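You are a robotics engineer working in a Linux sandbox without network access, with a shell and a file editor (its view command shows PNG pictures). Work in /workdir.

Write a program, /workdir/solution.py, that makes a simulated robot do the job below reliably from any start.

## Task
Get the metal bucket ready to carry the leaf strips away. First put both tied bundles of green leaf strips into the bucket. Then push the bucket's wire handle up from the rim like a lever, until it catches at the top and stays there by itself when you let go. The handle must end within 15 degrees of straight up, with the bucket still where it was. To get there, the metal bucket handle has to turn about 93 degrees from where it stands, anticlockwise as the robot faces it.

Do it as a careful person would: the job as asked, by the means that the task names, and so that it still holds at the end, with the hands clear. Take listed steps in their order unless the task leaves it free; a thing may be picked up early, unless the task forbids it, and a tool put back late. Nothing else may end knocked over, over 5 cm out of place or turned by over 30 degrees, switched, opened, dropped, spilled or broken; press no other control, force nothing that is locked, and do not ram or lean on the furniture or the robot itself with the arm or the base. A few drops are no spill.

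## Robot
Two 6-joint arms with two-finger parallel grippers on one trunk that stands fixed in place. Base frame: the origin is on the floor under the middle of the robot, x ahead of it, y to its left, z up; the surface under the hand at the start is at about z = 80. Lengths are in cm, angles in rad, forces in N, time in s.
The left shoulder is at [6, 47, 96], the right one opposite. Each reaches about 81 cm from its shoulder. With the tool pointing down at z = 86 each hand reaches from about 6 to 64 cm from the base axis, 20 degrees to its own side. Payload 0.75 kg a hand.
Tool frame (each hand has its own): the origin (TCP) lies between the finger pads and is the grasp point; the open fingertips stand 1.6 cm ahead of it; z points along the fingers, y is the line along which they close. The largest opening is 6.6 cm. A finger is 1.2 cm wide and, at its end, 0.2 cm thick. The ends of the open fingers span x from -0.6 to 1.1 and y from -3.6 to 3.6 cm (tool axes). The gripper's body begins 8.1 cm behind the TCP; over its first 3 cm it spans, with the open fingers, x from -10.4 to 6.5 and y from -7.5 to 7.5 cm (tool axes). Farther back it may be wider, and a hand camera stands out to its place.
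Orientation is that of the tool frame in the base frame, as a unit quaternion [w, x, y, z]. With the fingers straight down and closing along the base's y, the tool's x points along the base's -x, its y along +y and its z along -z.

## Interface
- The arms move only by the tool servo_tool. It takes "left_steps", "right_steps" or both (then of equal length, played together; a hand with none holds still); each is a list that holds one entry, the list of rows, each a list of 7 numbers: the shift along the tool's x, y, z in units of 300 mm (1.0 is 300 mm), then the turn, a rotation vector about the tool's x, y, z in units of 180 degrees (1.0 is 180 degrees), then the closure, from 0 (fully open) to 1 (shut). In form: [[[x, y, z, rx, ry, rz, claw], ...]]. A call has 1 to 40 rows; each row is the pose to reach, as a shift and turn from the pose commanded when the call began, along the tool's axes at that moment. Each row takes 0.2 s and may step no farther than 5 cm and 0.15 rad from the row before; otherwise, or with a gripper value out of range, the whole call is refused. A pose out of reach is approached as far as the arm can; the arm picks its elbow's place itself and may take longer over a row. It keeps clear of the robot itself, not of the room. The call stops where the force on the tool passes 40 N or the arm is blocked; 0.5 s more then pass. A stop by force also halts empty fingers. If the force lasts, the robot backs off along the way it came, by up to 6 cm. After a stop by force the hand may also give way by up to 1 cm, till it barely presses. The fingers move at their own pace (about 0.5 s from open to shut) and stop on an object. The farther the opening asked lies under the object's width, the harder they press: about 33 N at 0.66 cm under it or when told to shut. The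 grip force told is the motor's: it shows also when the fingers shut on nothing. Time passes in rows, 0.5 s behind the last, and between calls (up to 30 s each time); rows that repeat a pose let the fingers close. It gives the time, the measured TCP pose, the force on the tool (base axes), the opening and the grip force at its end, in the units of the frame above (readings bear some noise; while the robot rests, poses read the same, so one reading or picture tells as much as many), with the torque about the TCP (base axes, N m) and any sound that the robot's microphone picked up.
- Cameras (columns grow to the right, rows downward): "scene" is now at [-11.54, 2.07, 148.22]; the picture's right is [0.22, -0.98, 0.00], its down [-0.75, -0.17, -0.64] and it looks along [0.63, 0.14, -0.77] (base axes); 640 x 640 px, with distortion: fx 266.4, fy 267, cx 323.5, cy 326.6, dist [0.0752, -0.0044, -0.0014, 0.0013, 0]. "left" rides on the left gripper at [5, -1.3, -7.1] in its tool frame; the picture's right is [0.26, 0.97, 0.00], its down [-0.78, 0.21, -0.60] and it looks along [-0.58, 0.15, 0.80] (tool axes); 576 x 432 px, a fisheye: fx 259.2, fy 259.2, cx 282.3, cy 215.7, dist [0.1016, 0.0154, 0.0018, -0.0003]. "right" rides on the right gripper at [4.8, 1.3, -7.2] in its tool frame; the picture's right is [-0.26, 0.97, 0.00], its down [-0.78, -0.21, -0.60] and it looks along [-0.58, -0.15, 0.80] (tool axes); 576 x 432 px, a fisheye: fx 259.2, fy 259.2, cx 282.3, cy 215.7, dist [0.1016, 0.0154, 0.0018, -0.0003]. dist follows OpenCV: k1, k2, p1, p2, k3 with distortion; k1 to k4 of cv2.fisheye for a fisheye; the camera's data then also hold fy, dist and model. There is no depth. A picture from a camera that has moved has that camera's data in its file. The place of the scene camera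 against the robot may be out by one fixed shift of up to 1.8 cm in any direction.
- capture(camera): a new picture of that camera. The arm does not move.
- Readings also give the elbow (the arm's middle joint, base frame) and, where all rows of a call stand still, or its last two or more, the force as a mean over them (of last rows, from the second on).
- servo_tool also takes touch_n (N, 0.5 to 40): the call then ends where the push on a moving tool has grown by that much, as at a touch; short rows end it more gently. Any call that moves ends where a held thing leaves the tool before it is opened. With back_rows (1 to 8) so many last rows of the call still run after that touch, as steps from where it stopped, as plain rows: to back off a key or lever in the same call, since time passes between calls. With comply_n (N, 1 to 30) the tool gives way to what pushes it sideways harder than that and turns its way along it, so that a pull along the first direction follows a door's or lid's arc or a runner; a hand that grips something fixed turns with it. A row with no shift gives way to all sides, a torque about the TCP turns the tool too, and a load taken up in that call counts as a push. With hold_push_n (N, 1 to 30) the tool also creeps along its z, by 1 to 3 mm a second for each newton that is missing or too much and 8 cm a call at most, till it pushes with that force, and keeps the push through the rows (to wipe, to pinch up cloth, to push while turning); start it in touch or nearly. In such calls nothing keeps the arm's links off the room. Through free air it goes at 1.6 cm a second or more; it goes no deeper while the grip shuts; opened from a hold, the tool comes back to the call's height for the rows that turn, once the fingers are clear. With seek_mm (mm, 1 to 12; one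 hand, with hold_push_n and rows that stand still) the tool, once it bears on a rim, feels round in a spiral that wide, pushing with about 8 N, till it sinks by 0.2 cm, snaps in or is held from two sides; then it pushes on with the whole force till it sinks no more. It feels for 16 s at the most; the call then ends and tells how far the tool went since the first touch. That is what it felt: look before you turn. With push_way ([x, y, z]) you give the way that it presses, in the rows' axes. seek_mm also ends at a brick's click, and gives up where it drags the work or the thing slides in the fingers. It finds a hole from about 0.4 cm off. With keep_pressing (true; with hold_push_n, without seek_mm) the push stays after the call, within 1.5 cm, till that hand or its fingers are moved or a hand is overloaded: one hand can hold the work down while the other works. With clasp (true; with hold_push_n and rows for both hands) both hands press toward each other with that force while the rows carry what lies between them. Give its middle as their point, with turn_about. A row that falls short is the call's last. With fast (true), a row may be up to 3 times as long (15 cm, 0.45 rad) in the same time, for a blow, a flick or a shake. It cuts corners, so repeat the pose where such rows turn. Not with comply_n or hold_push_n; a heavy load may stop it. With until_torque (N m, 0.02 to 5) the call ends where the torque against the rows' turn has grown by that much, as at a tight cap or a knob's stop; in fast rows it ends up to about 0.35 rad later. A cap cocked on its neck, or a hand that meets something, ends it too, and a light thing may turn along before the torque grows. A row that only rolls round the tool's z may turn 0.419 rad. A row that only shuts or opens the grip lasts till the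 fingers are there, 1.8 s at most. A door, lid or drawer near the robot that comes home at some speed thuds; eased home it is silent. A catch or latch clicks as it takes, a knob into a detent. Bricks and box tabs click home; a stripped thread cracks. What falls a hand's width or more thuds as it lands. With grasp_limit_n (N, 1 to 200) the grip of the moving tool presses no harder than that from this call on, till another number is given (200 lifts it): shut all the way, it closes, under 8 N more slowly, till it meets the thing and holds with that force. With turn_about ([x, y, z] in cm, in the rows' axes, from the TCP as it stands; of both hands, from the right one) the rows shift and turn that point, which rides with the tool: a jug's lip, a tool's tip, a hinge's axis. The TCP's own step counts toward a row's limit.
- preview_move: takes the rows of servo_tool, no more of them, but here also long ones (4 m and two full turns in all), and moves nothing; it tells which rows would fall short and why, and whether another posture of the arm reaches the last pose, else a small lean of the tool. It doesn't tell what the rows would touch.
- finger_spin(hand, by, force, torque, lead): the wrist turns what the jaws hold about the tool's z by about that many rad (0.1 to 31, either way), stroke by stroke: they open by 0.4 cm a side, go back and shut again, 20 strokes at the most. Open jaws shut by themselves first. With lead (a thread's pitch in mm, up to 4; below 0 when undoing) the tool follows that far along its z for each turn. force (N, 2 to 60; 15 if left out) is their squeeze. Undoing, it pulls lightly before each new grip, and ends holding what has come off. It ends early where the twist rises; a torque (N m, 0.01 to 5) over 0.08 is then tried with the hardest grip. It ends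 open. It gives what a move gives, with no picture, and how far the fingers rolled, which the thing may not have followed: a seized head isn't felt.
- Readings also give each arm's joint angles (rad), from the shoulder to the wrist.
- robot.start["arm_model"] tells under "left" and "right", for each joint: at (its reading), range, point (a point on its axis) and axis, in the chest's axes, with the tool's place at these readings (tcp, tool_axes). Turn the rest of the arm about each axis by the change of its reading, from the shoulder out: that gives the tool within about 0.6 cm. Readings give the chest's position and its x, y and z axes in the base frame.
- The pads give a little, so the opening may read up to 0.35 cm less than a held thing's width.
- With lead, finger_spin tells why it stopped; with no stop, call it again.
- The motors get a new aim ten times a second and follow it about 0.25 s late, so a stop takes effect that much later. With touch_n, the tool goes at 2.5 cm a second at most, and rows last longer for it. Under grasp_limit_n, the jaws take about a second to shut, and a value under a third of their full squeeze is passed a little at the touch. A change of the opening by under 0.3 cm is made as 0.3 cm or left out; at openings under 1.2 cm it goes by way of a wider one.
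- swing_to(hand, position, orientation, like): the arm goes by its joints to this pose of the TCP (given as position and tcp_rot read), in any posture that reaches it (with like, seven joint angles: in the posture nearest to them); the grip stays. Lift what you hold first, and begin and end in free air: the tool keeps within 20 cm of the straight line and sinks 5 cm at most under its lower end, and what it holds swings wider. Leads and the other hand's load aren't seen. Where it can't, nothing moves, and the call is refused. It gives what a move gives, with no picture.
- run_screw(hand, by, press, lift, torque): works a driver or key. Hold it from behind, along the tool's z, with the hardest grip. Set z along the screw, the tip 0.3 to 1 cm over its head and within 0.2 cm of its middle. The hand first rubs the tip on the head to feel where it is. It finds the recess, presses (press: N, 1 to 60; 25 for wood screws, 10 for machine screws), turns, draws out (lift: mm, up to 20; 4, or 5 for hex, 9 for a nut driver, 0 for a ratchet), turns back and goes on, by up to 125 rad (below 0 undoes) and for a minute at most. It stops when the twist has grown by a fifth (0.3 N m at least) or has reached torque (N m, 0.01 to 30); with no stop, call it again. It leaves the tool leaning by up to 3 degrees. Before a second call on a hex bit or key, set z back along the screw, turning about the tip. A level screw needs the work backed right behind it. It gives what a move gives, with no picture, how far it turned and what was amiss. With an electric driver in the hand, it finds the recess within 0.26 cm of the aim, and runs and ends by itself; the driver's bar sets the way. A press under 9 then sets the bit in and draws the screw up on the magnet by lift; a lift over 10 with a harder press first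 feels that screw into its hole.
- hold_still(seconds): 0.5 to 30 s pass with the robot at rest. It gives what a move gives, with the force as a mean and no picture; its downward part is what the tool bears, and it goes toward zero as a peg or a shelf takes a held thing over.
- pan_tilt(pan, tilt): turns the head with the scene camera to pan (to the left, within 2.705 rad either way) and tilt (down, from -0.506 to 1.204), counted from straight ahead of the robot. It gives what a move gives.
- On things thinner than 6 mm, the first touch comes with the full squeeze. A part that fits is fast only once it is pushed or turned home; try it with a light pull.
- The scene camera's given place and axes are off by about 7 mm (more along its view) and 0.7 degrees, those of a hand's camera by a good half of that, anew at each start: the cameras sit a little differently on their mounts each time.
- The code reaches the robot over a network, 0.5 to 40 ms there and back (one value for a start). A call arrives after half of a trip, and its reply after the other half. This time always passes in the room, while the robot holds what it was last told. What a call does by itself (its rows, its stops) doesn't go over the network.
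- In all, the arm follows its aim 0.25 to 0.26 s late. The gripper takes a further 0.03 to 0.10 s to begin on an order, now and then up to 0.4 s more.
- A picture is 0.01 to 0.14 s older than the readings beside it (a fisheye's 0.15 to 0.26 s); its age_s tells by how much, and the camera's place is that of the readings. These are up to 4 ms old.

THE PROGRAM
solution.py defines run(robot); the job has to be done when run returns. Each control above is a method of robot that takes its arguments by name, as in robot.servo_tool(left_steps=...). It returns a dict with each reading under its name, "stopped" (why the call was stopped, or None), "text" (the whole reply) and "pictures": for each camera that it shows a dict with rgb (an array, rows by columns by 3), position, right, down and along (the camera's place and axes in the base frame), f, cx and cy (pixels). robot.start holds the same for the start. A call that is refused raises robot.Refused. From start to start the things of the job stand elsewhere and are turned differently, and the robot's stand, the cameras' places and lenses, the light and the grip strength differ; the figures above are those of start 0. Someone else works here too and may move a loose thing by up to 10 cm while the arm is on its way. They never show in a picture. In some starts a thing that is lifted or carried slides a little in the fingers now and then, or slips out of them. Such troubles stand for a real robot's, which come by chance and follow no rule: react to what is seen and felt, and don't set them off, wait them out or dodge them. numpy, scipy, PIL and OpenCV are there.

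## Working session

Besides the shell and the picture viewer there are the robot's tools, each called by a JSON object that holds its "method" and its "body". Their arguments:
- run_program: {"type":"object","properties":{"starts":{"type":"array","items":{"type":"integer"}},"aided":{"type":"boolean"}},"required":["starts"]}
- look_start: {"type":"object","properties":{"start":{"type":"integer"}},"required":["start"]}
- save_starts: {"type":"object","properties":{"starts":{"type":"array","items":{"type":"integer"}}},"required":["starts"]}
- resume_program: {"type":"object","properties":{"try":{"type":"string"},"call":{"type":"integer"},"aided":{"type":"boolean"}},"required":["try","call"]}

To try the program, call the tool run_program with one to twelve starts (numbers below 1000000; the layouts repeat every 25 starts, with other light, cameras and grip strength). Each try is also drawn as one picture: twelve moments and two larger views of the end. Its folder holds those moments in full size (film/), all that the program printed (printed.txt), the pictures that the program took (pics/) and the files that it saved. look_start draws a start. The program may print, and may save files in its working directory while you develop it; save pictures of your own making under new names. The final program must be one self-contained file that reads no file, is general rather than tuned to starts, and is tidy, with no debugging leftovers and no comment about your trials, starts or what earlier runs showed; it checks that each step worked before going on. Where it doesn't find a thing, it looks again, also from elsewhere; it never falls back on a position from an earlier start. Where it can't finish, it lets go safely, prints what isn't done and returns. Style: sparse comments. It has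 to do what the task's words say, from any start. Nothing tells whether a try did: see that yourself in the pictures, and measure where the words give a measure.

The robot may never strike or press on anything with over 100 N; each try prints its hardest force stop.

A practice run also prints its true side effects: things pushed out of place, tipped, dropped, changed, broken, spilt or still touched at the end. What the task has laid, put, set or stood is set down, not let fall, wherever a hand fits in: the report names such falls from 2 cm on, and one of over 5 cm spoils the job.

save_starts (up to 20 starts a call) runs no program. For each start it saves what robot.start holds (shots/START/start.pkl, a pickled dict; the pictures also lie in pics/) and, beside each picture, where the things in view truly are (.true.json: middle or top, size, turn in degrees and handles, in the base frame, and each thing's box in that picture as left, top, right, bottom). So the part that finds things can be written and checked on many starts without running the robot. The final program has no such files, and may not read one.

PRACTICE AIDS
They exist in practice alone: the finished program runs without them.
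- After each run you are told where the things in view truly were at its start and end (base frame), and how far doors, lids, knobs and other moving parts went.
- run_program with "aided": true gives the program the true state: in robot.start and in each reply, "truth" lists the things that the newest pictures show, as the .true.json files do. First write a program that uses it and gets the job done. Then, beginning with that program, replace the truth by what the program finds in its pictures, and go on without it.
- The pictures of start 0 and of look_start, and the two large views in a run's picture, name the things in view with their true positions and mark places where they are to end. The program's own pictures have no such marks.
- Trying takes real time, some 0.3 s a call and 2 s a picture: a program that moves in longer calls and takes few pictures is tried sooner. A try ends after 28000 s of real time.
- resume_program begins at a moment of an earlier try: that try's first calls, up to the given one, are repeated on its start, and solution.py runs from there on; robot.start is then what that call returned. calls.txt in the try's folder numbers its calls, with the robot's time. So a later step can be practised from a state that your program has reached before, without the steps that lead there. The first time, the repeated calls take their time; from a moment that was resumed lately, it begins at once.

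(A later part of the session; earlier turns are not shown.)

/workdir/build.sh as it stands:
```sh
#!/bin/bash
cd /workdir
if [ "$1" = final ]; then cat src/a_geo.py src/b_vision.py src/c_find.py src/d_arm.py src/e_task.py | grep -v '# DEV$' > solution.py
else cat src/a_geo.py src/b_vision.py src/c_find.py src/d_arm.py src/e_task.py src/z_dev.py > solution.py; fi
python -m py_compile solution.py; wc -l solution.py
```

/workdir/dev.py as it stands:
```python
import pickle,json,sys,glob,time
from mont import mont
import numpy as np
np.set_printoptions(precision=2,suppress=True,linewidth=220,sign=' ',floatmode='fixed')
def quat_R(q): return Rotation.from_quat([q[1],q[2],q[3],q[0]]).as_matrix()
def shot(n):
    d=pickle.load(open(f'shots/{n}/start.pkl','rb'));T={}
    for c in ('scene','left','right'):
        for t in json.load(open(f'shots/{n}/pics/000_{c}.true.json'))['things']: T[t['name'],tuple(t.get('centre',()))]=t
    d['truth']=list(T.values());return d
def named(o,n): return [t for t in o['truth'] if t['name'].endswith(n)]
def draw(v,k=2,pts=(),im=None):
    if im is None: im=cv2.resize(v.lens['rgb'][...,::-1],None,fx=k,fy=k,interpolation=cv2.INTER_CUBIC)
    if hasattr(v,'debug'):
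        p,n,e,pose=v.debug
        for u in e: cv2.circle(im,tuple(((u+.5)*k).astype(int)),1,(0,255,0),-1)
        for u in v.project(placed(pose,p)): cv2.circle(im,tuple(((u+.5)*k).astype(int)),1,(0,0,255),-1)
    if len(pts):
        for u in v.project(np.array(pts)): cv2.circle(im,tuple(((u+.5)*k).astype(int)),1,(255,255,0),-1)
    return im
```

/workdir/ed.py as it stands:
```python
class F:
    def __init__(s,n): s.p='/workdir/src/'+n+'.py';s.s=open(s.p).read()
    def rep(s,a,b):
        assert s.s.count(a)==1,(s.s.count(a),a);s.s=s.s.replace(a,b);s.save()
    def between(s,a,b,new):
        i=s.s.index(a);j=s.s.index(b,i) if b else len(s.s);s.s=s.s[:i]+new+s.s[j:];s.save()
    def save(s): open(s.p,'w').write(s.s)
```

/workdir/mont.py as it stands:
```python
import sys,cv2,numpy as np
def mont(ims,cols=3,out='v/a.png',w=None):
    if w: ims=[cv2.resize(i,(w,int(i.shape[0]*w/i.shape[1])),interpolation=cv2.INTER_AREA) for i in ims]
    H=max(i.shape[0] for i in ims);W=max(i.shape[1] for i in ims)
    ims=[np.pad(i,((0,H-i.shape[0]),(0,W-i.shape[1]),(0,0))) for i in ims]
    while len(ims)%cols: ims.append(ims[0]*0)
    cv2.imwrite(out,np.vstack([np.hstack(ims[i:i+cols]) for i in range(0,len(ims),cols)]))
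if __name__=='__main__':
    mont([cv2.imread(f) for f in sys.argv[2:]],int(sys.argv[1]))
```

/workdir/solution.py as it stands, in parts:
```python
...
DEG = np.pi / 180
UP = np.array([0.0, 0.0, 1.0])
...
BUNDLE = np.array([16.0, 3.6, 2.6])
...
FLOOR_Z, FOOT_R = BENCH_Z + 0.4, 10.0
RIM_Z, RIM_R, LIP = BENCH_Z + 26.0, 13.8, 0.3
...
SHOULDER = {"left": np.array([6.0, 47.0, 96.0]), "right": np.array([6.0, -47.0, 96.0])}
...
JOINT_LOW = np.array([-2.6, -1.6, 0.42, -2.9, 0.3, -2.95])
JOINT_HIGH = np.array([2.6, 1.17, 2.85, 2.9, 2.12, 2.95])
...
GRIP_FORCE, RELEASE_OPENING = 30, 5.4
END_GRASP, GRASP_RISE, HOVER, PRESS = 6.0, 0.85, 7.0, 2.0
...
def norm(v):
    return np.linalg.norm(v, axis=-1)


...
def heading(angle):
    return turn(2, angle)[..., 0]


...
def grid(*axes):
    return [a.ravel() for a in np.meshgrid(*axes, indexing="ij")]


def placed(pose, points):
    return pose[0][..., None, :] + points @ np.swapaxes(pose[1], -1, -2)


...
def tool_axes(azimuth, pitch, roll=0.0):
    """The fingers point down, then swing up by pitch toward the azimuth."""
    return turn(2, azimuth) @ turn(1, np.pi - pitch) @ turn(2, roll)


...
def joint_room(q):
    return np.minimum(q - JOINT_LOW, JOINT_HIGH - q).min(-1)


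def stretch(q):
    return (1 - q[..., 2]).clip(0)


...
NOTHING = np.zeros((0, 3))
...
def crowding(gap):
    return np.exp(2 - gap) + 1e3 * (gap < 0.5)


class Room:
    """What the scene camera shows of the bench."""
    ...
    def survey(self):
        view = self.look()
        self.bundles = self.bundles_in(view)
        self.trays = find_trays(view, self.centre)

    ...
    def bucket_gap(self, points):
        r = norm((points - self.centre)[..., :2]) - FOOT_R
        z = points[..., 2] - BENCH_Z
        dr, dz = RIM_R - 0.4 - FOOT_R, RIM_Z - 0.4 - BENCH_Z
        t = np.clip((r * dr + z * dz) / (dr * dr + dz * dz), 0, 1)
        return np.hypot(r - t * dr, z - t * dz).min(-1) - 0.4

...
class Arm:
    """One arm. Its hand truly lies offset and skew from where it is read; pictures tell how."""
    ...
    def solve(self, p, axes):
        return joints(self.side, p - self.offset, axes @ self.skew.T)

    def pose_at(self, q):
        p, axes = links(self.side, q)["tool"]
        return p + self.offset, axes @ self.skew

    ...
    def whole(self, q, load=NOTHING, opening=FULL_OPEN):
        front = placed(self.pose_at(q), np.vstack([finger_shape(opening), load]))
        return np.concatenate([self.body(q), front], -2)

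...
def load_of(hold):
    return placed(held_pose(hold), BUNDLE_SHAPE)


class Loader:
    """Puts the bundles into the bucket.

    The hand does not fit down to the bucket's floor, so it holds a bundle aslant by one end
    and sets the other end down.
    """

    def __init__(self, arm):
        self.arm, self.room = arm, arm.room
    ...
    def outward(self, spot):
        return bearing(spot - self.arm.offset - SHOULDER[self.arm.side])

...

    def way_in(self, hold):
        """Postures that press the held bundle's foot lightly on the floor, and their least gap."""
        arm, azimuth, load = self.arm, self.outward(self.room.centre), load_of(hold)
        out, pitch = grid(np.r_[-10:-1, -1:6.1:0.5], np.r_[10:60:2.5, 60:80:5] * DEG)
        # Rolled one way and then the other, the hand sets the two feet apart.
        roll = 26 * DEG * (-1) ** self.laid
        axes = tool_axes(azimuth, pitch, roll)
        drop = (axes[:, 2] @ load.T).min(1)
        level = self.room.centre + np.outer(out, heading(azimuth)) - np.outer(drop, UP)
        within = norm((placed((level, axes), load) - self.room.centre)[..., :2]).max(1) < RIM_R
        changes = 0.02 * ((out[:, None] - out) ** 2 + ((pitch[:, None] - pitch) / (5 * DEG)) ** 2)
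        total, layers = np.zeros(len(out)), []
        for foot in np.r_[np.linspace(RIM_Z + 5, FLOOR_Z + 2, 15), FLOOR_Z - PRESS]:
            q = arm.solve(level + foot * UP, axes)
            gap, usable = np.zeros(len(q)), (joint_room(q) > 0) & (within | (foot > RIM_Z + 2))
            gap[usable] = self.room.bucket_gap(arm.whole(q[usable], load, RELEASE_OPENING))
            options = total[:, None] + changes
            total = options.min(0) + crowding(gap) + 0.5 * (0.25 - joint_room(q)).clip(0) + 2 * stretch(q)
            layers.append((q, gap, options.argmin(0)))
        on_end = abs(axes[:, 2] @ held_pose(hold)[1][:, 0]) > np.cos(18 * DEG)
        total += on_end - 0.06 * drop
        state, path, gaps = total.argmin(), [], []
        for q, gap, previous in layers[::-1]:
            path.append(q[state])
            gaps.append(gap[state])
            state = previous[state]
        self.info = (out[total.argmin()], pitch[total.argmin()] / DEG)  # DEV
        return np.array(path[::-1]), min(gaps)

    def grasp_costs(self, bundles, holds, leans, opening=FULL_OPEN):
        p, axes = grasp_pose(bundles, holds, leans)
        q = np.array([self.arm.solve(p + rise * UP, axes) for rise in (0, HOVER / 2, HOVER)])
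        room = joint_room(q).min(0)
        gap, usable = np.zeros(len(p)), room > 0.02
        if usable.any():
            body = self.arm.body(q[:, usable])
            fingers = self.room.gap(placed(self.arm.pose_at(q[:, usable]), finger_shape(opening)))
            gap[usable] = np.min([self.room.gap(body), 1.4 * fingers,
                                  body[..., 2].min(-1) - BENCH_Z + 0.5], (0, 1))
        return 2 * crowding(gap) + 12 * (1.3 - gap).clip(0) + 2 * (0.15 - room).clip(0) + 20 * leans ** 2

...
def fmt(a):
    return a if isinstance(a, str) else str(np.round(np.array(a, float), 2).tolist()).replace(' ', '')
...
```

```bash
cd /workdir && cat > t24.py <<'E'
exec(open('solution.py').read()+open('dev.py').read())
import collections
class Fake:
    def __init__(s,n): s.start=shot(n)
    def capture(s,camera): return s.start
C=collections.Counter(tuple(named(shot(n),'bucket')[0]['centre'][:2]) for n in range(25))
r=Fake(0);room=Room(r);room.survey();arm=Arm(r,room,'left');L=Loader(arm)
for K,c in sorted(C.items(),key=lambda k:norm(k[0]-SHOULDER['left'][:2])):
  room.centre=np.r_[K,0];az=L.outward(room.centre);out,pitch=grid(np.arange(-5,9,.25),np.arange(0,60,1.5)*DEG)
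  for roll in (0,26,90,154,180):
        ax=tool_axes(az,pitch,roll*DEG);s=f'{K} x{c} r{roll:3d} '
        for z in (93,91,90,89,88,87,86):
            q=arm.solve(room.centre+np.outer(out,heading(az))+z*UP,ax);ok=(np.minimum(q-JOINT_LOW,JOINT_HIGH-q)[:,:5].min(1)>0);g=np.full(len(q),-9.);g[ok]=room.bucket_gap(arm.whole(q[ok],NOTHING,4.5));k=g.argmax()
            s+=f'| z{z} g{g[k]:.1f} o{out[k]:.1f} p{pitch[k]/DEG:.0f} '
        print(s)
E
python t24.py
```

```text
(36.0, 3.0) x4 r  0 | z93 g4.1 o4.0 p28 | z91 g3.7 o2.8 p22 | z90 g3.5 o1.8 p18 | z89 g3.3 o0.5 p12 | z88 g3.0 o-1.2 p3 | z87 g2.3 o-1.8 p0 | z86 g1.7 o-0.8 p0 
(36.0, 3.0) x4 r 26 | z93 g3.8 o4.5 p33 | z91 g3.3 o2.8 p24 | z90 g3.1 o2.2 p21 | z89 g2.8 o1.5 p16 | z88 g2.6 o0.2 p10 | z87 g2.3 o-1.2 p2 | z86 g1.7 o-1.0 p0 
(36.0, 3.0) x4 r 90 | z93 g1.9 o0.0 p0 | z91 g1.7 o0.0 p0 | z90 g1.5 o0.0 p0 | z89 g1.4 o0.0 p0 | z88 g1.3 o0.0 p0 | z87 g1.1 o0.0 p0 | z86 g1.0 o0.0 p0 
(36.0, 3.0) x4 r154 | z93 g3.1 o1.5 p0 | z91 g2.8 o1.5 p0 | z90 g2.7 o1.5 p0 | z89 g2.5 o1.5 p0 | z88 g2.4 o1.5 p0 | z87 g2.3 o1.5 p0 | z86 g2.1 o2.5 p6 
(36.0, 3.0) x4 r180 | z93 g3.6 o1.8 p0 | z91 g3.3 o1.8 p0 | z90 g3.2 o1.8 p0 | z89 g3.1 o1.8 p0 | z88 g2.9 o1.8 p0 | z87 g2.6 o2.8 p6 | z86 g2.1 o2.0 p4 
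(36.0, -2.0) x6 r  0 | z93 g4.0 o3.0 p24 | z91 g3.6 o1.0 p15 | z90 g3.2 o-0.5 p7 | z89 g2.6 o-1.5 p6 | z88 g1.9 o-2.2 p4 | z87 g1.1 o-3.0 p3 | z86 g0.5 o-0.8 p2 
(36.0, -2.0) x6 r 26 | z93 g3.7 o3.8 p30 | z91 g3.2 o2.2 p21 | z90 g2.9 o0.5 p12 | z89 g2.5 o-0.5 p7 | z88 g1.8 o-1.5 p4 | z87 g1.1 o-2.8 p2 | z86 g0.5 o-0.8 p2 
(36.0, -2.0) x6 r 90 | z93 g1.9 o0.0 p0 | z91 g1.7 o0.0 p0 | z90 g1.5 o0.0 p0 | z89 g1.4 o0.0 p0 | z88 g1.3 o0.2 p2 | z87 g1.0 o0.5 p4 | z86 g0.5 o-0.8 p2 
(36.0, -2.0) x6 r154 | z93 g3.0 o3.8 p12 | z91 g2.7 o3.8 p12 | z90 g2.5 o3.5 p12 | z89 g2.0 o2.5 p9 | z88 g1.5 o1.8 p7 | z87 g1.0 o0.8 p4 | z86 g0.5 o0.8 p6 
(36.0, -2.0) x6 r180 | z93 g3.3 o3.2 p9 | z91 g2.9 o4.0 p14 | z90 g2.5 o3.5 p12 | z89 g2.0 o2.0 p7 | z88 g1.5 o1.8 p7 | z87 g1.0 o0.8 p4 | z86 g0.5 o0.8 p6 
(46.0, 3.0) x3 r  0 | z93 g4.0 o3.0 p24 | z91 g3.3 o0.0 p12 | z90 g2.7 o-1.0 p9 | z89 g2.0 o-2.0 p6 | z88 g1.3 o-2.2 p7 | z87 g0.6 o-3.2 p4 | z86 g0.0 o3.8 p14 
(46.0, 3.0) x3 r 26 | z93 g3.6 o3.2 p27 | z91 g3.1 o0.5 p12 | z90 g2.5 o-0.5 p9 | z89 g1.9 o-1.0 p9 | z88 g1.3 o-2.0 p6 | z87 g0.6 o-3.2 p3 | z86 g0.0 o3.8 p14 
(46.0, 3.0) x3 r 90 | z93 g1.9 o2.0 p10 | z91 g1.6 o2.0 p10 | z90 g1.5 o2.0 p10 | z89 g1.3 o2.0 p14 | z88 g0.9 o0.8 p12 | z87 g0.4 o-1.2 p6 | z86 g0.0 o3.8 p14 
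(46.0, 3.0) x3 r154 | z93 g2.8 o5.5 p21 | z91 g2.0 o3.8 p16 | z90 g1.6 o1.8 p9 | z89 g1.1 o3.0 p16 | z88 g0.6 o0.5 p6 | z87 g0.3 o-1.5 p7 | z86 g0.0 o3.8 p14 
(46.0, 3.0) x3 r180 | z93 g2.9 o5.2 p21 | z91 g2.0 o4.0 p18 | z90 g1.6 o1.8 p9 | z89 g1.1 o3.0 p16 | z88 g0.6 o0.5 p6 | z87 g0.5 o-3.2 p7 | z86 g0.0 o3.8 p14 
(41.0, -2.0) x9 r  0 | z93 g3.9 o2.8 p22 | z91 g3.1 o-0.2 p12 | z90 g2.5 o-1.2 p9 | z89 g1.8 o-1.8 p9 | z88 g1.1 o-2.8 p6 | z87 g0.5 o-3.5 p4 | z86 g0.0 o3.2 p12 
(41.0, -2.0) x9 r 26 | z93 g3.6 o3.2 p27 | z91 g2.9 o0.0 p10 | z90 g2.3 o-0.5 p10 | z89 g1.7 o-1.2 p9 | z88 g1.1 o-1.8 p9 | z87 g0.4 o-3.0 p6 | z86 g0.0 o3.2 p12 
(41.0, -2.0) x9 r 90 | z93 g1.9 o2.8 p15 | z91 g1.6 o2.2 p12 | z90 g1.4 o2.8 p16 | z89 g1.1 o1.8 p15 | z88 g0.7 o0.0 p10 | z87 g0.2 o-1.2 p9 | z86 g0.0 o3.2 p12 
(41.0, -2.0) x9 r154 | z93 g2.5 o5.2 p22 | z91 g1.7 o4.0 p20 | z90 g1.2 o3.8 p20 | z89 g0.8 o2.8 p16 | z88 g0.3 o1.0 p10 | z87 g0.2 o-1.2 p9 | z86 g0.0 o3.2 p12 
(41.0, -2.0) x9 r180 | z93 g2.7 o6.0 p27 | z91 g1.7 o4.0 p20 | z90 g1.2 o3.8 p20 | z89 g0.8 o2.8 p16 | z88 g0.5 o-3.8 p6 | z87 g0.4 o-3.2 p7 | z86 g0.0 o3.2 p12 
(46.0, -2.0) x1 r  0 | z93 g3.3 o0.8 p20 | z91 g2.3 o-0.5 p16 | z90 g1.7 o-1.5 p14 | z89 g1.0 o-2.5 p10 | z88 g0.4 o-3.0 p9 | z87 g-0.0 o1.8 p22 | z86 g-0.0 o3.5 p22 
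(46.0, -2.0) x1 r 26 | z93 g3.0 o2.2 p26 | z91 g2.0 o0.5 p20 | z90 g1.5 o-0.5 p16 | z89 g0.9 o-1.5 p14 | z88 g0.3 o-2.5 p10 | z87 g-0.0 o1.8 p22 | z86 g-0.0 o3.5 p22 
(46.0, -2.0) x1 r 90 | z93 g1.7 o4.5 p28 | z91 g1.2 o1.8 p20 | z90 g0.9 o1.0 p18 | z89 g0.5 o-0.2 p15 | z88 g0.1 o-3.8 p10 | z87 g-0.0 o-4.2 p7 | z86 g-0.0 o3.5 p22 
(46.0, -2.0) x1 r154 | z93 g1.4 o5.5 p32 | z91 g0.5 o4.5 p30 | z90 g0.2 o-1.2 p10 | z89 g0.2 o-1.5 p9 | z88 g-0.0 o6.5 p38 | z87 g-0.0 o4.8 p32 | z86 g-0.0 o3.5 p22 
(46.0, -2.0) x1 r180 | z93 g1.4 o5.5 p32 | z91 g0.5 o-3.5 p9 | z90 g0.5 o-4.0 p6 | z89 g0.5 o-3.2 p9 | z88 g0.4 o-3.5 p7 | z87 g-0.0 o-4.0 p6 | z86 g-0.0 o3.5 p22 
(41.0, -7.0) x1 r  0 | z93 g3.0 o0.5 p21 | z91 g2.0 o-0.8 p18 | z90 g1.4 o-1.5 p16 | z89 g0.8 o-2.2 p14 | z88 g0.2 o-3.2 p10 | z87 g-0.0 o2.5 p22 | z86 g-0.0 o-1.0 p12 
(41.0, -7.0) x1 r 26 | z93 g2.6 o2.0 p27 | z91 g1.7 o0.5 p22 | z90 g1.1 o-0.8 p16 | z89 g0.6 o-1.2 p16 | z88 g0.0 o-2.2 p14 | z87 g-0.0 o2.5 p22 | z86 g-0.0 o-1.0 p12 
(41.0, -7.0) x1 r 90 | z93 g1.4 o4.5 p32 | z91 g0.9 o1.8 p22 | z90 g0.6 o0.0 p16 | z89 g0.2 o-0.5 p16 | z88 g0.1 o-3.8 p10 | z87 g-0.0 o2.5 p22 | z86 g-0.0 o-1.0 p12 
(41.0, -7.0) x1 r154 | z93 g0.9 o5.5 p34 | z91 g0.1 o1.2 p34 | z90 g0.0 o-0.5 p15 | z89 g-0.0 o1.0 p30 | z88 g-0.0 o6.0 p36 | z87 g-0.0 o5.5 p32 | z86 g-0.1 o0.0 p15 
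(41.0, -7.0) x1 r180 | z93 g0.9 o5.5 p36 | z91 g0.5 o-3.5 p9 | z90 g0.5 o-4.0 p6 | z89 g0.5 o-3.2 p9 | z88 g0.1 o-2.8 p12 | z87 g-0.0 o-2.8 p7 | z86 g-0.0 o-1.5 p15 
(41.0, -12.0) x1 r  0 | z93 g0.9 o1.8 p36 | z91 g0.5 o-0.8 p27 | z90 g0.1 o-1.8 p24 | z89 g-0.0 o1.0 p33 | z88 g-0.0 o3.5 p40 | z87 g-0.0 o-1.5 p22 | z86 g-0.0 o-0.5 p27 
(41.0, -12.0) x1 r 26 | z93 g0.9 o1.8 p36 | z91 g0.3 o-0.2 p28 | z90 g-0.0 o4.5 p45 | z89 g-0.0 o1.0 p33 | z88 g-0.0 o3.5 p40 | z87 g-0.0 o2.8 p38 | z86 g-0.0 o1.0 p32 
(41.0, -12.0) x1 r 90 | z93 g-0.0 o5.2 p50 | z91 g-0.0 o6.8 p54 | z90 g-0.0 o4.8 p44 | z89 g-0.1 o7.0 p54 | z88 g-0.1 o7.5 p56 | z87 g-0.2 o7.2 p54 | z86 g-0.2 o2.2 p45 
(41.0, -12.0) x1 r154 | z93 g0.1 o1.2 p36 | z91 g-0.0 o6.8 p54 | z90 g-0.0 o2.0 p39 | z89 g-0.0 o1.5 p34 | z88 g-0.1 o2.2 p39 | z87 g-0.1 o2.2 p36 | z86 g-0.1 o1.5 p33 
(41.0, -12.0) x1 r180 | z93 g0.3 o1.2 p34 | z91 g-0.0 o6.8 p54 | z90 g-0.0 o2.0 p39 | z89 g-0.0 o1.5 p34 | z88 g-0.0 o-1.5 p46 | z87 g-0.1 o2.2 p36 | z86 g-0.0 o-4.5 p14 
```

```bash
cd /workdir && cat > /tmp/e.py <<'E'
from ed import F
e=F('e_task')
e.between("    def way_in(","    def grasp_costs(",'''    def way_in(self, hold):
        """Postures that set the held bundle's foot on the floor and lean it over, and their cost."""
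        arm, room, azimuth = self.arm, self.room, self.outward(self.room.centre)
        out, pitch = grid(np.r_[-10:-2, -2:6.1:0.5], np.r_[5:60:2.5, 60:80:5] * DEG)
        # Rolled one way and then the other, the hand sets the two feet apart.
        axes = tool_axes(azimuth, pitch, ROLL * (-1) ** self.laid)
        hang = (axes[:, 2] @ load_of(hold).T).min(1)
        level = room.centre + np.outer(out, heading(azimuth)) - np.outer(hang, UP)
        slope = hold[2] + np.arctan2(-axes[:, 2, 0], -axes[:, 2, 2])
        changes = 0.02 * ((out[:, None] - out) ** 2 + ((pitch[:, None] - pitch) / (5 * DEG)) ** 2)
        total, layers, ends = np.zeros(len(out)), [], []
        for foot in np.r_[ENTRY, FLOOR_Z - np.r_[0, 1:9:0.5]]:
            hand, sunk = (level + foot * UP, axes), max(FLOOR_Z - foot, 0)
            q, load = arm.solve(*hand), placed(hand, load_of(leaned(hold, slope, sunk)))
            within = norm((load - room.centre)[..., :2]).max(1) < np.interp(foot, [FLOOR_Z, RIM_Z], [FOOT_R + 1, RIM_R])
            gap, usable = np.zeros(len(q)), (joint_room(q) > 0) & (within | (foot > RIM_Z + 2))
            gap[usable] = np.minimum(room.bucket_gap(arm.whole(q[usable], NOTHING, RELEASE_OPENING)),
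                                     room.bucket_gap(load[usable]) + 0.7 * (sunk > 0))
            options = total[:, None] + changes * (1 + 3 * (sunk > 0))
            total = options.min(0) + crowding(gap) + 0.5 * (0.25 - joint_room(q)).clip(0) + 2 * stretch(q)
            # A bundle that stands on end would jam rather than lean.
            total += 10 * (slope - 60 * DEG).clip(0) * (foot == FLOOR_Z)
            drop = load[..., 2].mean(1) - FLOOR_Z - BUNDLE[2] / 2
            layers.append((q, gap, drop + 4 * (drop - 4.4).clip(0, 0.6), options.argmin(0)))
            ends.append(total + 5 * layers[-1][2] + 1e5 * (sunk < PRESS))
            layers[-1] += (drop, room.bucket_gap(load))  # DEV
        last, state = np.unravel_index(np.argmin(ends), np.shape(ends))
        self.info = np.r_[out[state], pitch[state] / DEG, layers[last][4][state], layers[last][5][state], last]  # DEV
        layers = [layer[:4] for layer in layers]  # DEV
        steps = []
        for q, gap, harm, previous in layers[last::-1]:
            steps.append((q[state], gap[state], harm[state]))
            state = previous[state]
        path, gaps, harms = zip(*steps[::-1])
        self.info = np.r_[min(gaps), self.info]  # DEV
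        return np.array(path), 3 / max(min(gaps), 0.1) + harms[-1]

''')
e.rep('''class Loader:''','''def leaned(hold, slope, sunk):
    """The holds that a sloping bundle swings to as the hand sinks with its foot on the ground."""
    length = BUNDLE[0] / 2 + hold[0] * np.sign(slope)
    flatter = np.sign(slope) * np.arcsin((abs(np.sin(slope)) - sunk / length).clip(0, 1))
    return hold + np.outer((flatter - slope) * (sunk > 0), UP)


class Loader:''')
e=F('a_geo')
e.rep("LEANS =","ROLL, ENTRY = 26 * DEG, np.linspace(RIM_Z + 5, FLOOR_Z + 4, 14)\nLEANS =")
E
PYTHONPATH=. python /tmp/e.py; ./build.sh
cat > t22.py <<'E'
exec(open('solution.py').read()+open('dev.py').read())
class Fake:
    def __init__(s,n): s.start=shot(n)
    def capture(s,camera): return s.start
for n in (17,3,6,12,4,14):
    r=Fake(n);room=Room(r);room.survey();room.centre=np.r_[named(r.start,'bucket')[0]['centre'][:2],0];arm=Arm(r,room,'left');L=Loader(arm)
    print(n,room.centre)
    for a,t in ((6,10),(6,20),(6,35),(6,60),(4.5,30),(3,30),(0,15),(-6,-30)):
        t0=time.time();path,c=L.way_in(np.array([a,1.0,t*DEG]));p,ax=arm.pose_at(path[13:]);o=(p-room.centre)@heading(L.outward(room.centre))
        print(f'  a{a} t{t} c{c:.1f} gap,out,pitch,drop,footgap,last {fmt(L.info.round(1))} z{p[1,2]:.1f}-{p[-1,2]:.1f} out{fmt(o[[0,1,2,-1]].round(1))} pitch{fmt((np.arccos(-ax[[0,1,2,-1],2,2])/DEG).round())} {time.time()-t0:.1f}s')
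E
python t22.py
```

```text
1267 solution.py
17 [ 36.00   3.00   0.00]
  a6 t10 c6.1 gap,out,pitch,drop,footgap,last [0.9,5.0,22.5,2.9,0.3,17.0] z91.9-87.6 out[5.5,5.5,6.0,5.0] pitch[43.0,38.0,33.0,23.0] 0.5s
  a6 t20 c6.8 gap,out,pitch,drop,footgap,last [0.8,4.5,20.0,3.0,0.1,19.0] z93.2-88.0 out[5.5,5.5,5.5,4.5] pitch[38.0,38.0,35.0,20.0] 0.5s
  a6 t35 c5.4 gap,out,pitch,drop,footgap,last [1.4,5.0,25.0,3.1,0.7,23.0] z93.8-88.6 out[4.0,4.0,4.5,5.0] pitch[30.0,28.0,30.0,25.0] 0.6s
  a6 t60 c4.7 gap,out,pitch,drop,footgap,last [1.6,5.0,27.5,2.8,0.9,25.0] z94.1-88.6 out[1.5,-0.0,1.0,5.0] pitch[13.0,5.0,15.0,28.0] 0.6s
  a4.5 t30 c5.7 gap,out,pitch,drop,footgap,last [1.0,3.0,15.0,2.5,0.3,21.0] z92.3-86.8 out[4.0,4.0,3.5,3.0] pitch[33.0,30.0,28.0,15.0] 0.6s
  a3 t30 c5.2 gap,out,pitch,drop,footgap,last [0.9,1.5,7.5,1.9,0.3,20.0] z90.5-85.4 out[3.0,2.5,2.0,1.5] pitch[25.0,23.0,20.0,8.0] 0.5s
  a0 t15 c6.3 gap,out,pitch,drop,footgap,last [0.5,0.5,5.0,0.6,1.0,17.0] z85.3-83.3 out[-0.0,0.5,0.5,0.5] pitch[10.0,5.0,5.0,5.0] 0.6s
  a-6 t-30 c28.4 gap,out,pitch,drop,footgap,last [0.0,-3.0,32.5,-1.6,0.3,17.0] z88.6-81.1 out[-4.0,-2.0,-3.0,-3.0] pitch[5.0,5.0,5.0,33.0] 0.4s
3 [36.00 -2.00  0.00]
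  a6 t10 c8.4 gap,out,pitch,drop,footgap,last [0.6,4.5,25.0,3.1,0.1,17.0] z91.6-88.1 out[5.5,5.5,5.5,4.5] pitch[43.0,35.0,30.0,25.0] 0.4s
  a6 t20 c6.5 gap,out,pitch,drop,footgap,last [0.9,4.5,20.0,3.3,0.2,18.0] z92.9-88.5 out[5.5,5.5,5.5,4.5] pitch[38.0,35.0,33.0,20.0] 0.5s
  a6 t35 c5.8 gap,out,pitch,drop,footgap,last [1.4,4.5,22.5,3.6,0.7,21.0] z93.8-89.4 out[4.0,4.0,4.5,4.5] pitch[30.0,28.0,30.0,23.0] 0.6s
  a6 t60 c5.2 gap,out,pitch,drop,footgap,last [1.8,4.5,25.0,3.5,1.2,23.0] z94.3-89.7 out[2.0,0.0,1.0,4.5] pitch[23.0,8.0,15.0,25.0] 0.6s
  a4.5 t30 c7.2 gap,out,pitch,drop,footgap,last [0.7,2.5,10.0,2.8,0.0,19.0] z92.1-87.2 out[4.0,3.5,3.5,2.5] pitch[30.0,28.0,25.0,10.0] 0.6s
  a3 t30 c7.3 gap,out,pitch,drop,footgap,last [0.7,1.0,5.0,2.8,0.3,17.0] z90.3-86.6 out[2.5,2.0,1.5,1.0] pitch[23.0,20.0,18.0,5.0] 0.7s
  a0 t15 c30.6 gap,out,pitch,drop,footgap,last [0.0,-3.0,5.0,0.6,-0.1,17.0] z86.1-83.3 out[-0.0,-1.5,-3.0,-3.0] pitch[10.0,13.0,5.0,5.0] 0.6s
  a-6 t-30 c28.4 gap,out,pitch,drop,footgap,last [0.0,-3.0,32.5,-1.6,0.3,17.0] z88.6-81.1 out[-4.0,-2.0,-3.0,-3.0] pitch[5.0,5.0,5.0,33.0] 0.4s
6 [41.00 -2.00  0.00]
  a6 t10 c30.9 gap,out,pitch,drop,footgap,last [0.0,3.5,5.0,0.9,0.0,17.0] z91.2-83.6 out[5.5,5.0,3.5,1.4] pitch[43.0,33.0,30.0,5.0] 0.5s
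  a6 t20 c7.4 gap,out,pitch,drop,footgap,last [0.8,4.0,22.5,3.8,0.3,17.0] z92.9-89.4 out[5.0,5.0,4.0,4.0] pitch[40.0,35.0,30.0,23.0] 0.6s
  a6 t35 c6.2 gap,out,pitch,drop,footgap,last [1.6,4.0,22.5,4.3,0.9,19.0] z93.8-90.4 out[3.5,3.0,3.5,4.0] pitch[35.0,27.0,30.0,23.0] 0.6s
  a6 t60 c5.9 gap,out,pitch,drop,footgap,last [1.6,3.0,27.5,4.1,1.0,21.0] z94.7-90.6 out[2.0,1.5,2.5,3.0] pitch[30.0,18.0,25.0,28.0] 0.6s
  a4.5 t30 c6.6 gap,out,pitch,drop,footgap,last [1.2,2.0,17.5,4.1,0.5,17.0] z92.1-89.1 out[3.5,2.5,2.0,2.0] pitch[33.0,28.0,25.0,18.0] 0.5s
  a3 t30 c9.0 gap,out,pitch,drop,footgap,last [0.6,0.0,15.0,3.7,0.0,17.0] z90.3-87.8 out[3.0,1.0,0.5,0.0] pitch[30.0,20.0,20.0,15.0] 0.5s
  a0 t15 c30.6 gap,out,pitch,drop,footgap,last [0.0,-4.0,5.0,0.6,-0.1,17.0] z86.1-83.3 out[0.5,-4.0,-4.0,-4.0] pitch[18.0,13.0,10.0,5.0] 0.5s
  a-6 t-30 c28.4 gap,out,pitch,drop,footgap,last [0.0,-3.0,32.5,-1.6,0.3,17.0] z87.7-81.1 out[-4.0,-2.0,-3.0,-3.0] pitch[5.0,10.0,5.0,33.0] 0.5s
12 [46.00 -2.00  0.00]
  a6 t10 c30.9 gap,out,pitch,drop,footgap,last [0.0,-3.0,5.0,0.9,-0.3,17.0] z91.6-84.2 out[5.0,3.5,2.0,-3.0] pitch[45.0,35.0,30.0,5.0] 0.3s
  a6 t20 c32.1 gap,out,pitch,drop,footgap,last [0.0,3.0,5.0,2.1,-0.3,17.0] z92.9-84.9 out[4.0,3.5,3.0,-1.8] pitch[43.0,35.0,33.0,5.0] 0.4s
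  a6 t35 c8.0 gap,out,pitch,drop,footgap,last [0.8,2.5,25.0,4.4,0.1,19.0] z93.8-90.6 out[3.5,2.5,2.5,2.5] pitch[42.0,27.0,33.0,25.0] 0.5s
  a6 t60 c6.8 gap,out,pitch,drop,footgap,last [1.2,2.0,30.0,4.3,0.7,20.0] z94.7-91.0 out[2.0,2.0,2.5,2.0] pitch[35.0,25.0,30.0,30.0] 0.5s
  a4.5 t30 c9.7 gap,out,pitch,drop,footgap,last [0.6,1.0,20.0,4.3,-0.0,17.0] z92.3-89.4 out[3.5,2.0,1.5,1.0] pitch[40.0,30.0,28.0,20.0] 0.5s
  a3 t30 c32.8 gap,out,pitch,drop,footgap,last [0.0,-3.0,5.0,2.8,-0.3,17.0] z90.9-86.6 out[3.5,1.0,0.0,-3.0] pitch[38.0,28.0,23.0,5.0] 0.6s
  a0 t15 c30.6 gap,out,pitch,drop,footgap,last [0.0,-6.0,5.0,0.6,0.0,17.0] z86.1-83.3 out[1.5,-4.0,-5.0,-6.0] pitch[27.0,13.0,10.0,5.0] 0.6s
  a-6 t-30 c28.4 gap,out,pitch,drop,footgap,last [0.0,-3.0,32.5,-1.6,0.3,17.0] z85.7-81.1 out[-4.0,-3.0,-3.0,-3.0] pitch[5.0,20.0,23.0,33.0] 0.4s
4 [41.00 -7.00  0.00]
  a6 t10 c30.9 gap,out,pitch,drop,footgap,last [0.0,-5.0,5.0,0.9,-0.1,17.0] z91.6-84.2 out[5.0,3.0,-0.0,-5.0] pitch[45.0,35.0,30.0,5.0] 0.4s
  a6 t20 c32.1 gap,out,pitch,drop,footgap,last [0.0,2.5,5.0,2.1,0.2,17.0] z92.9-84.7 out[3.5,3.0,2.5,-2.9] pitch[43.0,35.0,33.0,5.0] 0.4s
  a6 t35 c10.3 gap,out,pitch,drop,footgap,last [0.5,2.0,25.0,4.4,-0.2,19.0] z93.9-90.6 out[3.5,2.5,2.5,2.0] pitch[43.0,30.0,33.0,25.0] 0.4s
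  a6 t60 c6.9 gap,out,pitch,drop,footgap,last [1.2,1.5,27.5,4.4,0.5,20.0] z94.7-91.1 out[2.0,1.5,2.5,1.5] pitch[35.0,25.0,30.0,28.0] 0.4s
  a4.5 t30 c10.7 gap,out,pitch,drop,footgap,last [0.5,0.5,22.5,4.5,-0.2,17.0] z92.3-89.6 out[3.5,2.0,1.0,0.5] pitch[40.0,30.0,28.0,23.0] 0.4s
  a3 t30 c32.8 gap,out,pitch,drop,footgap,last [0.0,-1.0,5.0,2.8,-0.3,17.0] z90.7-85.9 out[3.5,0.5,-0.5,-3.0] pitch[38.0,25.0,22.0,5.0] 0.5s
  a0 t15 c30.6 gap,out,pitch,drop,footgap,last [0.0,-7.0,5.0,0.6,0.0,17.0] z86.7-83.3 out[1.0,-4.0,-5.0,-7.0] pitch[25.0,18.0,13.0,5.0] 0.5s
  a-6 t-30 c28.4 gap,out,pitch,drop,footgap,last [0.0,-0.5,32.5,-1.6,0.5,17.0] z83.1-81.1 out[-1.0,-0.5,-0.5,-0.5] pitch[30.0,33.0,33.0,33.0] 0.4s
14 [ 41.00 -12.00   0.00]
  a6 t10 c30.9 gap,out,pitch,drop,footgap,last [0.0,-10.0,5.0,0.9,0.2,17.0] z90.5-84.2 out[3.0,-5.0,-7.0,-10.0] pitch[43.0,28.0,23.0,5.0] 0.4s
  a6 t20 c32.1 gap,out,pitch,drop,footgap,last [0.0,0.5,5.0,2.1,-0.2,17.0] z92.9-84.1 out[2.5,1.5,0.5,-7.0] pitch[43.0,35.0,33.0,5.0] 0.4s
  a6 t35 c33.6 gap,out,pitch,drop,footgap,last [0.0,1.5,5.0,3.6,-0.4,17.0] z94.2-86.2 out[3.0,1.0,1.5,-7.3] pitch[45.0,35.0,35.0,5.0] 0.5s
  a6 t60 c12.5 gap,out,pitch,drop,footgap,last [0.6,1.5,35.0,5.2,1.7,17.0] z94.4-92.4 out[1.5,1.0,2.0,1.5] pitch[40.0,35.0,38.0,35.0] 0.5s
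  a4.5 t30 c33.0 gap,out,pitch,drop,footgap,last [0.0,-0.5,5.0,3.0,-0.0,17.0] z92.6-85.3 out[2.0,1.5,0.5,-7.2] pitch[40.0,35.0,33.0,5.0] 0.5s
  a3 t30 c32.8 gap,out,pitch,drop,footgap,last [0.0,-10.0,5.0,2.8,-0.2,17.0] z90.7-86.6 out[1.5,-6.0,-8.0,-10.0] pitch[38.0,25.0,20.0,5.0] 0.5s
  a0 t15 c30.6 gap,out,pitch,drop,footgap,last [0.0,-10.0,5.0,0.6,-0.4,17.0] z86.9-83.3 out[0.0,-7.0,-8.0,-10.0] pitch[30.0,20.0,18.0,5.0] 0.5s
  a-6 t-30 c28.4 gap,out,pitch,drop,footgap,last [0.0,-3.0,32.5,-1.6,0.3,17.0] z83.1-81.1 out[-3.0,-3.0,-3.0,-3.0] pitch[35.0,33.0,33.0,33.0] 0.5s
```

```bash
cd /workdir && cat > /tmp/e.py <<'E'
from ed import F
e=F('e_task')
e.rep("options.min(0) + crowding(gap) + 0.5","options.min(0) + 3 / gap.clip(0.05) ** 2 + 0.5")
e.rep("drop + 4 * (drop - 4.4).clip(0, 0.6)","0.5 * drop + 4 * (drop - 4.3).clip(0, 0.8)")
e.rep("total + 5 * layers","total + 8 * layers")
E
PYTHONPATH=. python /tmp/e.py; ./build.sh; sed -i 's/((6,10),(6,20),(6,35),(6,60),(4.5,30),(3,30),(0,15),(-6,-30))/((6,20),(6,30),(6,40),(6,60),(5,35),(3,30),(0,15))/' t22.py; python t22.py | sed 's/gap,out,pitch,drop,footgap,last//'
```

```text
1267 solution.py
17 [ 36.00   3.00   0.00]
  a6 t20 c3.6  [1.5,5.5,27.5,3.3,0.8,20.0] z92.9-88.6 out[5.5,5.5,5.5,5.5] pitch[38.0,35.0,33.0,28.0] 0.6s
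  a6 t30 c3.6  [1.6,5.5,27.5,3.3,1.0,22.0] z93.7-88.8 out[5.0,5.0,5.0,5.5] pitch[33.0,33.0,33.0,27.0] 0.6s
  a6 t40 c3.6  [1.6,5.0,25.0,3.3,0.9,23.0] z93.8-89.0 out[3.5,3.5,4.0,5.0] pitch[25.0,23.0,28.0,25.0] 0.7s
  a6 t60 c3.3  [1.6,5.0,27.5,2.8,0.9,25.0] z94.1-88.6 out[1.0,-0.0,0.5,5.0] pitch[10.0,5.0,13.0,28.0] 0.8s
  a5 t35 c3.8  [1.3,4.0,20.0,3.0,0.8,22.0] z92.9-87.8 out[3.5,3.5,3.5,4.0] pitch[30.0,28.0,28.0,20.0] 0.7s
  a3 t30 c3.7  [1.2,1.5,10.0,2.5,0.5,19.0] z90.5-86.2 out[3.0,2.5,2.0,1.5] pitch[25.0,23.0,20.0,10.0] 0.8s
  a0 t15 c5.0  [0.7,1.5,7.5,0.9,0.0,17.0] z85.9-83.6 out[-0.0,0.5,0.5,1.5] pitch[10.0,10.0,5.0,8.0] 0.7s
3 [36.00 -2.00  0.00]
  a6 t20 c3.8  [1.7,5.0,25.0,4.0,1.0,17.0] z92.9-89.7 out[5.5,5.5,5.5,5.0] pitch[38.0,35.0,33.0,25.0] 0.5s
  a6 t30 c3.7  [1.6,5.0,25.0,3.8,1.0,20.0] z93.7-89.6 out[5.0,5.0,5.0,5.0] pitch[33.0,33.0,33.0,25.0] 0.6s
  a6 t40 c3.7  [1.6,5.0,25.0,3.6,1.1,22.0] z93.8-89.5 out[3.5,3.0,3.5,5.0] pitch[27.0,23.0,25.0,25.0] 0.7s
  a6 t60 c3.4  [1.8,4.5,25.0,3.5,1.2,23.0] z94.3-89.7 out[1.0,0.0,1.0,4.5] pitch[20.0,8.0,15.0,25.0] 0.5s
  a5 t35 c3.9  [1.4,3.5,17.5,3.5,0.8,20.0] z92.9-88.6 out[3.5,3.5,3.5,3.5] pitch[30.0,28.0,28.0,18.0] 0.5s
  a3 t30 c4.8  [0.9,1.5,7.5,3.1,0.8,17.0] z90.3-86.9 out[2.5,2.0,1.5,1.5] pitch[23.0,20.0,18.0,8.0] 0.7s
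  a0 t15 c30.3  [-0.4,-0.5,5.0,0.6,1.2,17.0] z86.4-83.3 out[-0.0,1.0,0.5,-0.5] pitch[10.0,15.0,10.0,5.0] 0.6s
6 [41.00 -2.00  0.00]
  a6 t20 c4.9  [1.0,4.0,25.0,4.0,0.4,17.0] z92.9-89.7 out[5.0,5.0,4.0,4.0] pitch[40.0,35.0,30.0,25.0] 0.5s
  a6 t30 c4.2  [1.5,4.0,22.5,4.3,0.8,18.0] z93.7-90.3 out[4.0,4.0,4.0,4.0] pitch[38.0,33.0,30.0,23.0] 0.6s
  a6 t40 c4.0  [1.6,4.0,25.0,4.3,1.0,20.0] z93.8-90.5 out[3.0,2.5,3.0,4.0] pitch[33.0,23.0,28.0,25.0] 0.6s
  a6 t60 c3.9  [1.6,3.0,27.5,4.1,1.0,21.0] z94.6-90.6 out[2.0,1.0,2.0,3.0] pitch[30.0,15.0,25.0,28.0] 0.6s
  a5 t35 c4.3  [1.3,2.5,17.5,4.2,0.6,18.0] z92.9-89.6 out[4.0,3.0,3.0,2.5] pitch[35.0,28.0,28.0,18.0] 0.6s
  a3 t30 c6.9  [0.6,1.0,17.5,3.9,0.9,17.0] z90.3-88.0 out[3.0,1.0,0.5,1.0] pitch[30.0,20.0,20.0,18.0] 0.6s
  a0 t15 c30.3  [-0.4,-3.0,5.0,0.6,-0.1,17.0] z86.1-83.3 out[1.0,-1.5,-2.0,-3.0] pitch[20.0,13.0,10.0,5.0] 0.6s
12 [46.00 -2.00  0.00]
  a6 t20 c8.7  [0.5,2.5,30.0,4.4,-0.2,17.0] z93.2-90.4 out[3.5,3.0,2.5,2.5] pitch[42.0,38.0,33.0,30.0] 0.5s
  a6 t30 c7.4  [0.6,2.5,22.5,4.3,-0.1,18.0] z93.7-90.3 out[3.5,2.5,2.5,2.5] pitch[43.0,33.0,33.0,23.0] 0.5s
  a6 t40 c5.6  [0.9,2.5,25.0,4.3,0.2,20.0] z94.0-90.5 out[3.0,2.0,2.5,2.5] pitch[40.0,25.0,33.0,25.0] 0.6s
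  a6 t60 c4.7  [1.2,2.0,30.0,4.3,0.7,20.0] z94.7-91.0 out[2.0,1.0,2.0,2.0] pitch[35.0,22.0,30.0,30.0] 0.6s
  a5 t35 c6.6  [0.7,1.5,20.0,4.3,0.1,18.0] z92.9-89.8 out[3.0,2.0,2.0,1.5] pitch[40.0,28.0,30.0,20.0] 0.5s
  a3 t30 c32.0  [0.1,-1.5,17.5,3.9,-0.3,17.0] z90.5-88.0 out[3.0,0.5,0.0,-1.5] pitch[35.0,23.0,23.0,18.0] 0.5s
  a0 t15 c30.3  [-0.3,-6.0,5.0,0.6,0.0,17.0] z86.7-83.3 out[1.5,-3.0,-4.0,-6.0] pitch[27.0,18.0,13.0,5.0] 0.6s
4 [41.00 -7.00  0.00]
  a6 t20 c11.0  [0.4,2.0,30.0,4.4,-0.3,17.0] z92.9-90.4 out[3.5,3.0,2.5,2.0] pitch[43.0,35.0,33.0,30.0] 0.5s
  a6 t30 c7.5  [0.7,2.5,27.5,4.6,0.2,18.0] z93.7-90.8 out[3.5,2.5,2.0,2.5] pitch[43.0,33.0,33.0,28.0] 0.5s
  a6 t40 c6.9  [0.7,2.0,27.5,4.3,-0.0,20.0] z94.1-90.6 out[3.0,2.0,2.5,2.0] pitch[43.0,28.0,33.0,28.0] 0.5s
  a6 t60 c5.3  [1.0,1.5,30.0,4.3,0.4,20.0] z94.6-91.0 out[2.0,2.0,2.5,1.5] pitch[38.0,28.0,33.0,30.0] 0.5s
  a5 t35 c7.7  [0.6,1.0,22.5,4.5,-0.1,18.0] z92.9-90.0 out[3.0,2.0,1.5,1.0] pitch[40.0,28.0,28.0,23.0] 0.5s
  a3 t30 c31.4  [0.0,-1.0,5.0,2.8,-0.3,17.0] z90.7-85.9 out[3.0,0.5,-0.5,-3.0] pitch[38.0,25.0,22.0,5.0] 0.6s
  a0 t15 c30.3  [0.0,-7.0,5.0,0.6,0.0,17.0] z86.7-83.3 out[1.0,-4.0,-5.0,-7.0] pitch[25.0,18.0,13.0,5.0] 0.6s
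14 [ 41.00 -12.00   0.00]
  a6 t20 c31.0  [0.0,0.5,5.0,2.1,-0.2,17.0] z92.9-84.1 out[2.5,1.5,0.5,-7.0] pitch[43.0,35.0,33.0,5.0] 0.4s
  a6 t30 c13.9  [0.4,1.0,32.5,5.1,-0.1,17.0] z94.0-91.7 out[3.0,2.0,1.5,1.0] pitch[45.0,38.0,35.0,33.0] 0.5s
  a6 t40 c10.6  [0.6,1.5,35.0,5.5,1.1,17.0] z94.4-92.4 out[2.5,1.0,2.0,1.5] pitch[45.0,35.0,38.0,35.0] 0.5s
  a6 t60 c10.7  [0.6,1.5,35.0,5.2,1.7,17.0] z94.4-92.4 out[1.5,1.0,2.0,1.5] pitch[40.0,35.0,38.0,35.0] 0.5s
  a5 t35 c16.0  [0.3,0.0,30.0,5.1,0.1,17.0] z93.2-91.1 out[2.5,0.5,1.5,-0.0] pitch[43.0,33.0,35.0,30.0] 0.5s
  a3 t30 c31.4  [-0.3,-3.0,5.0,2.8,-0.3,17.0] z91.0-85.3 out[1.5,0.0,-2.0,-7.2] pitch[38.0,30.0,33.0,5.0] 0.5s
  a0 t15 c30.3  [0.0,-10.0,5.0,0.6,-0.4,17.0] z86.9-83.3 out[0.0,-7.0,-8.0,-10.0] pitch[30.0,20.0,18.0,5.0] 0.5s
```

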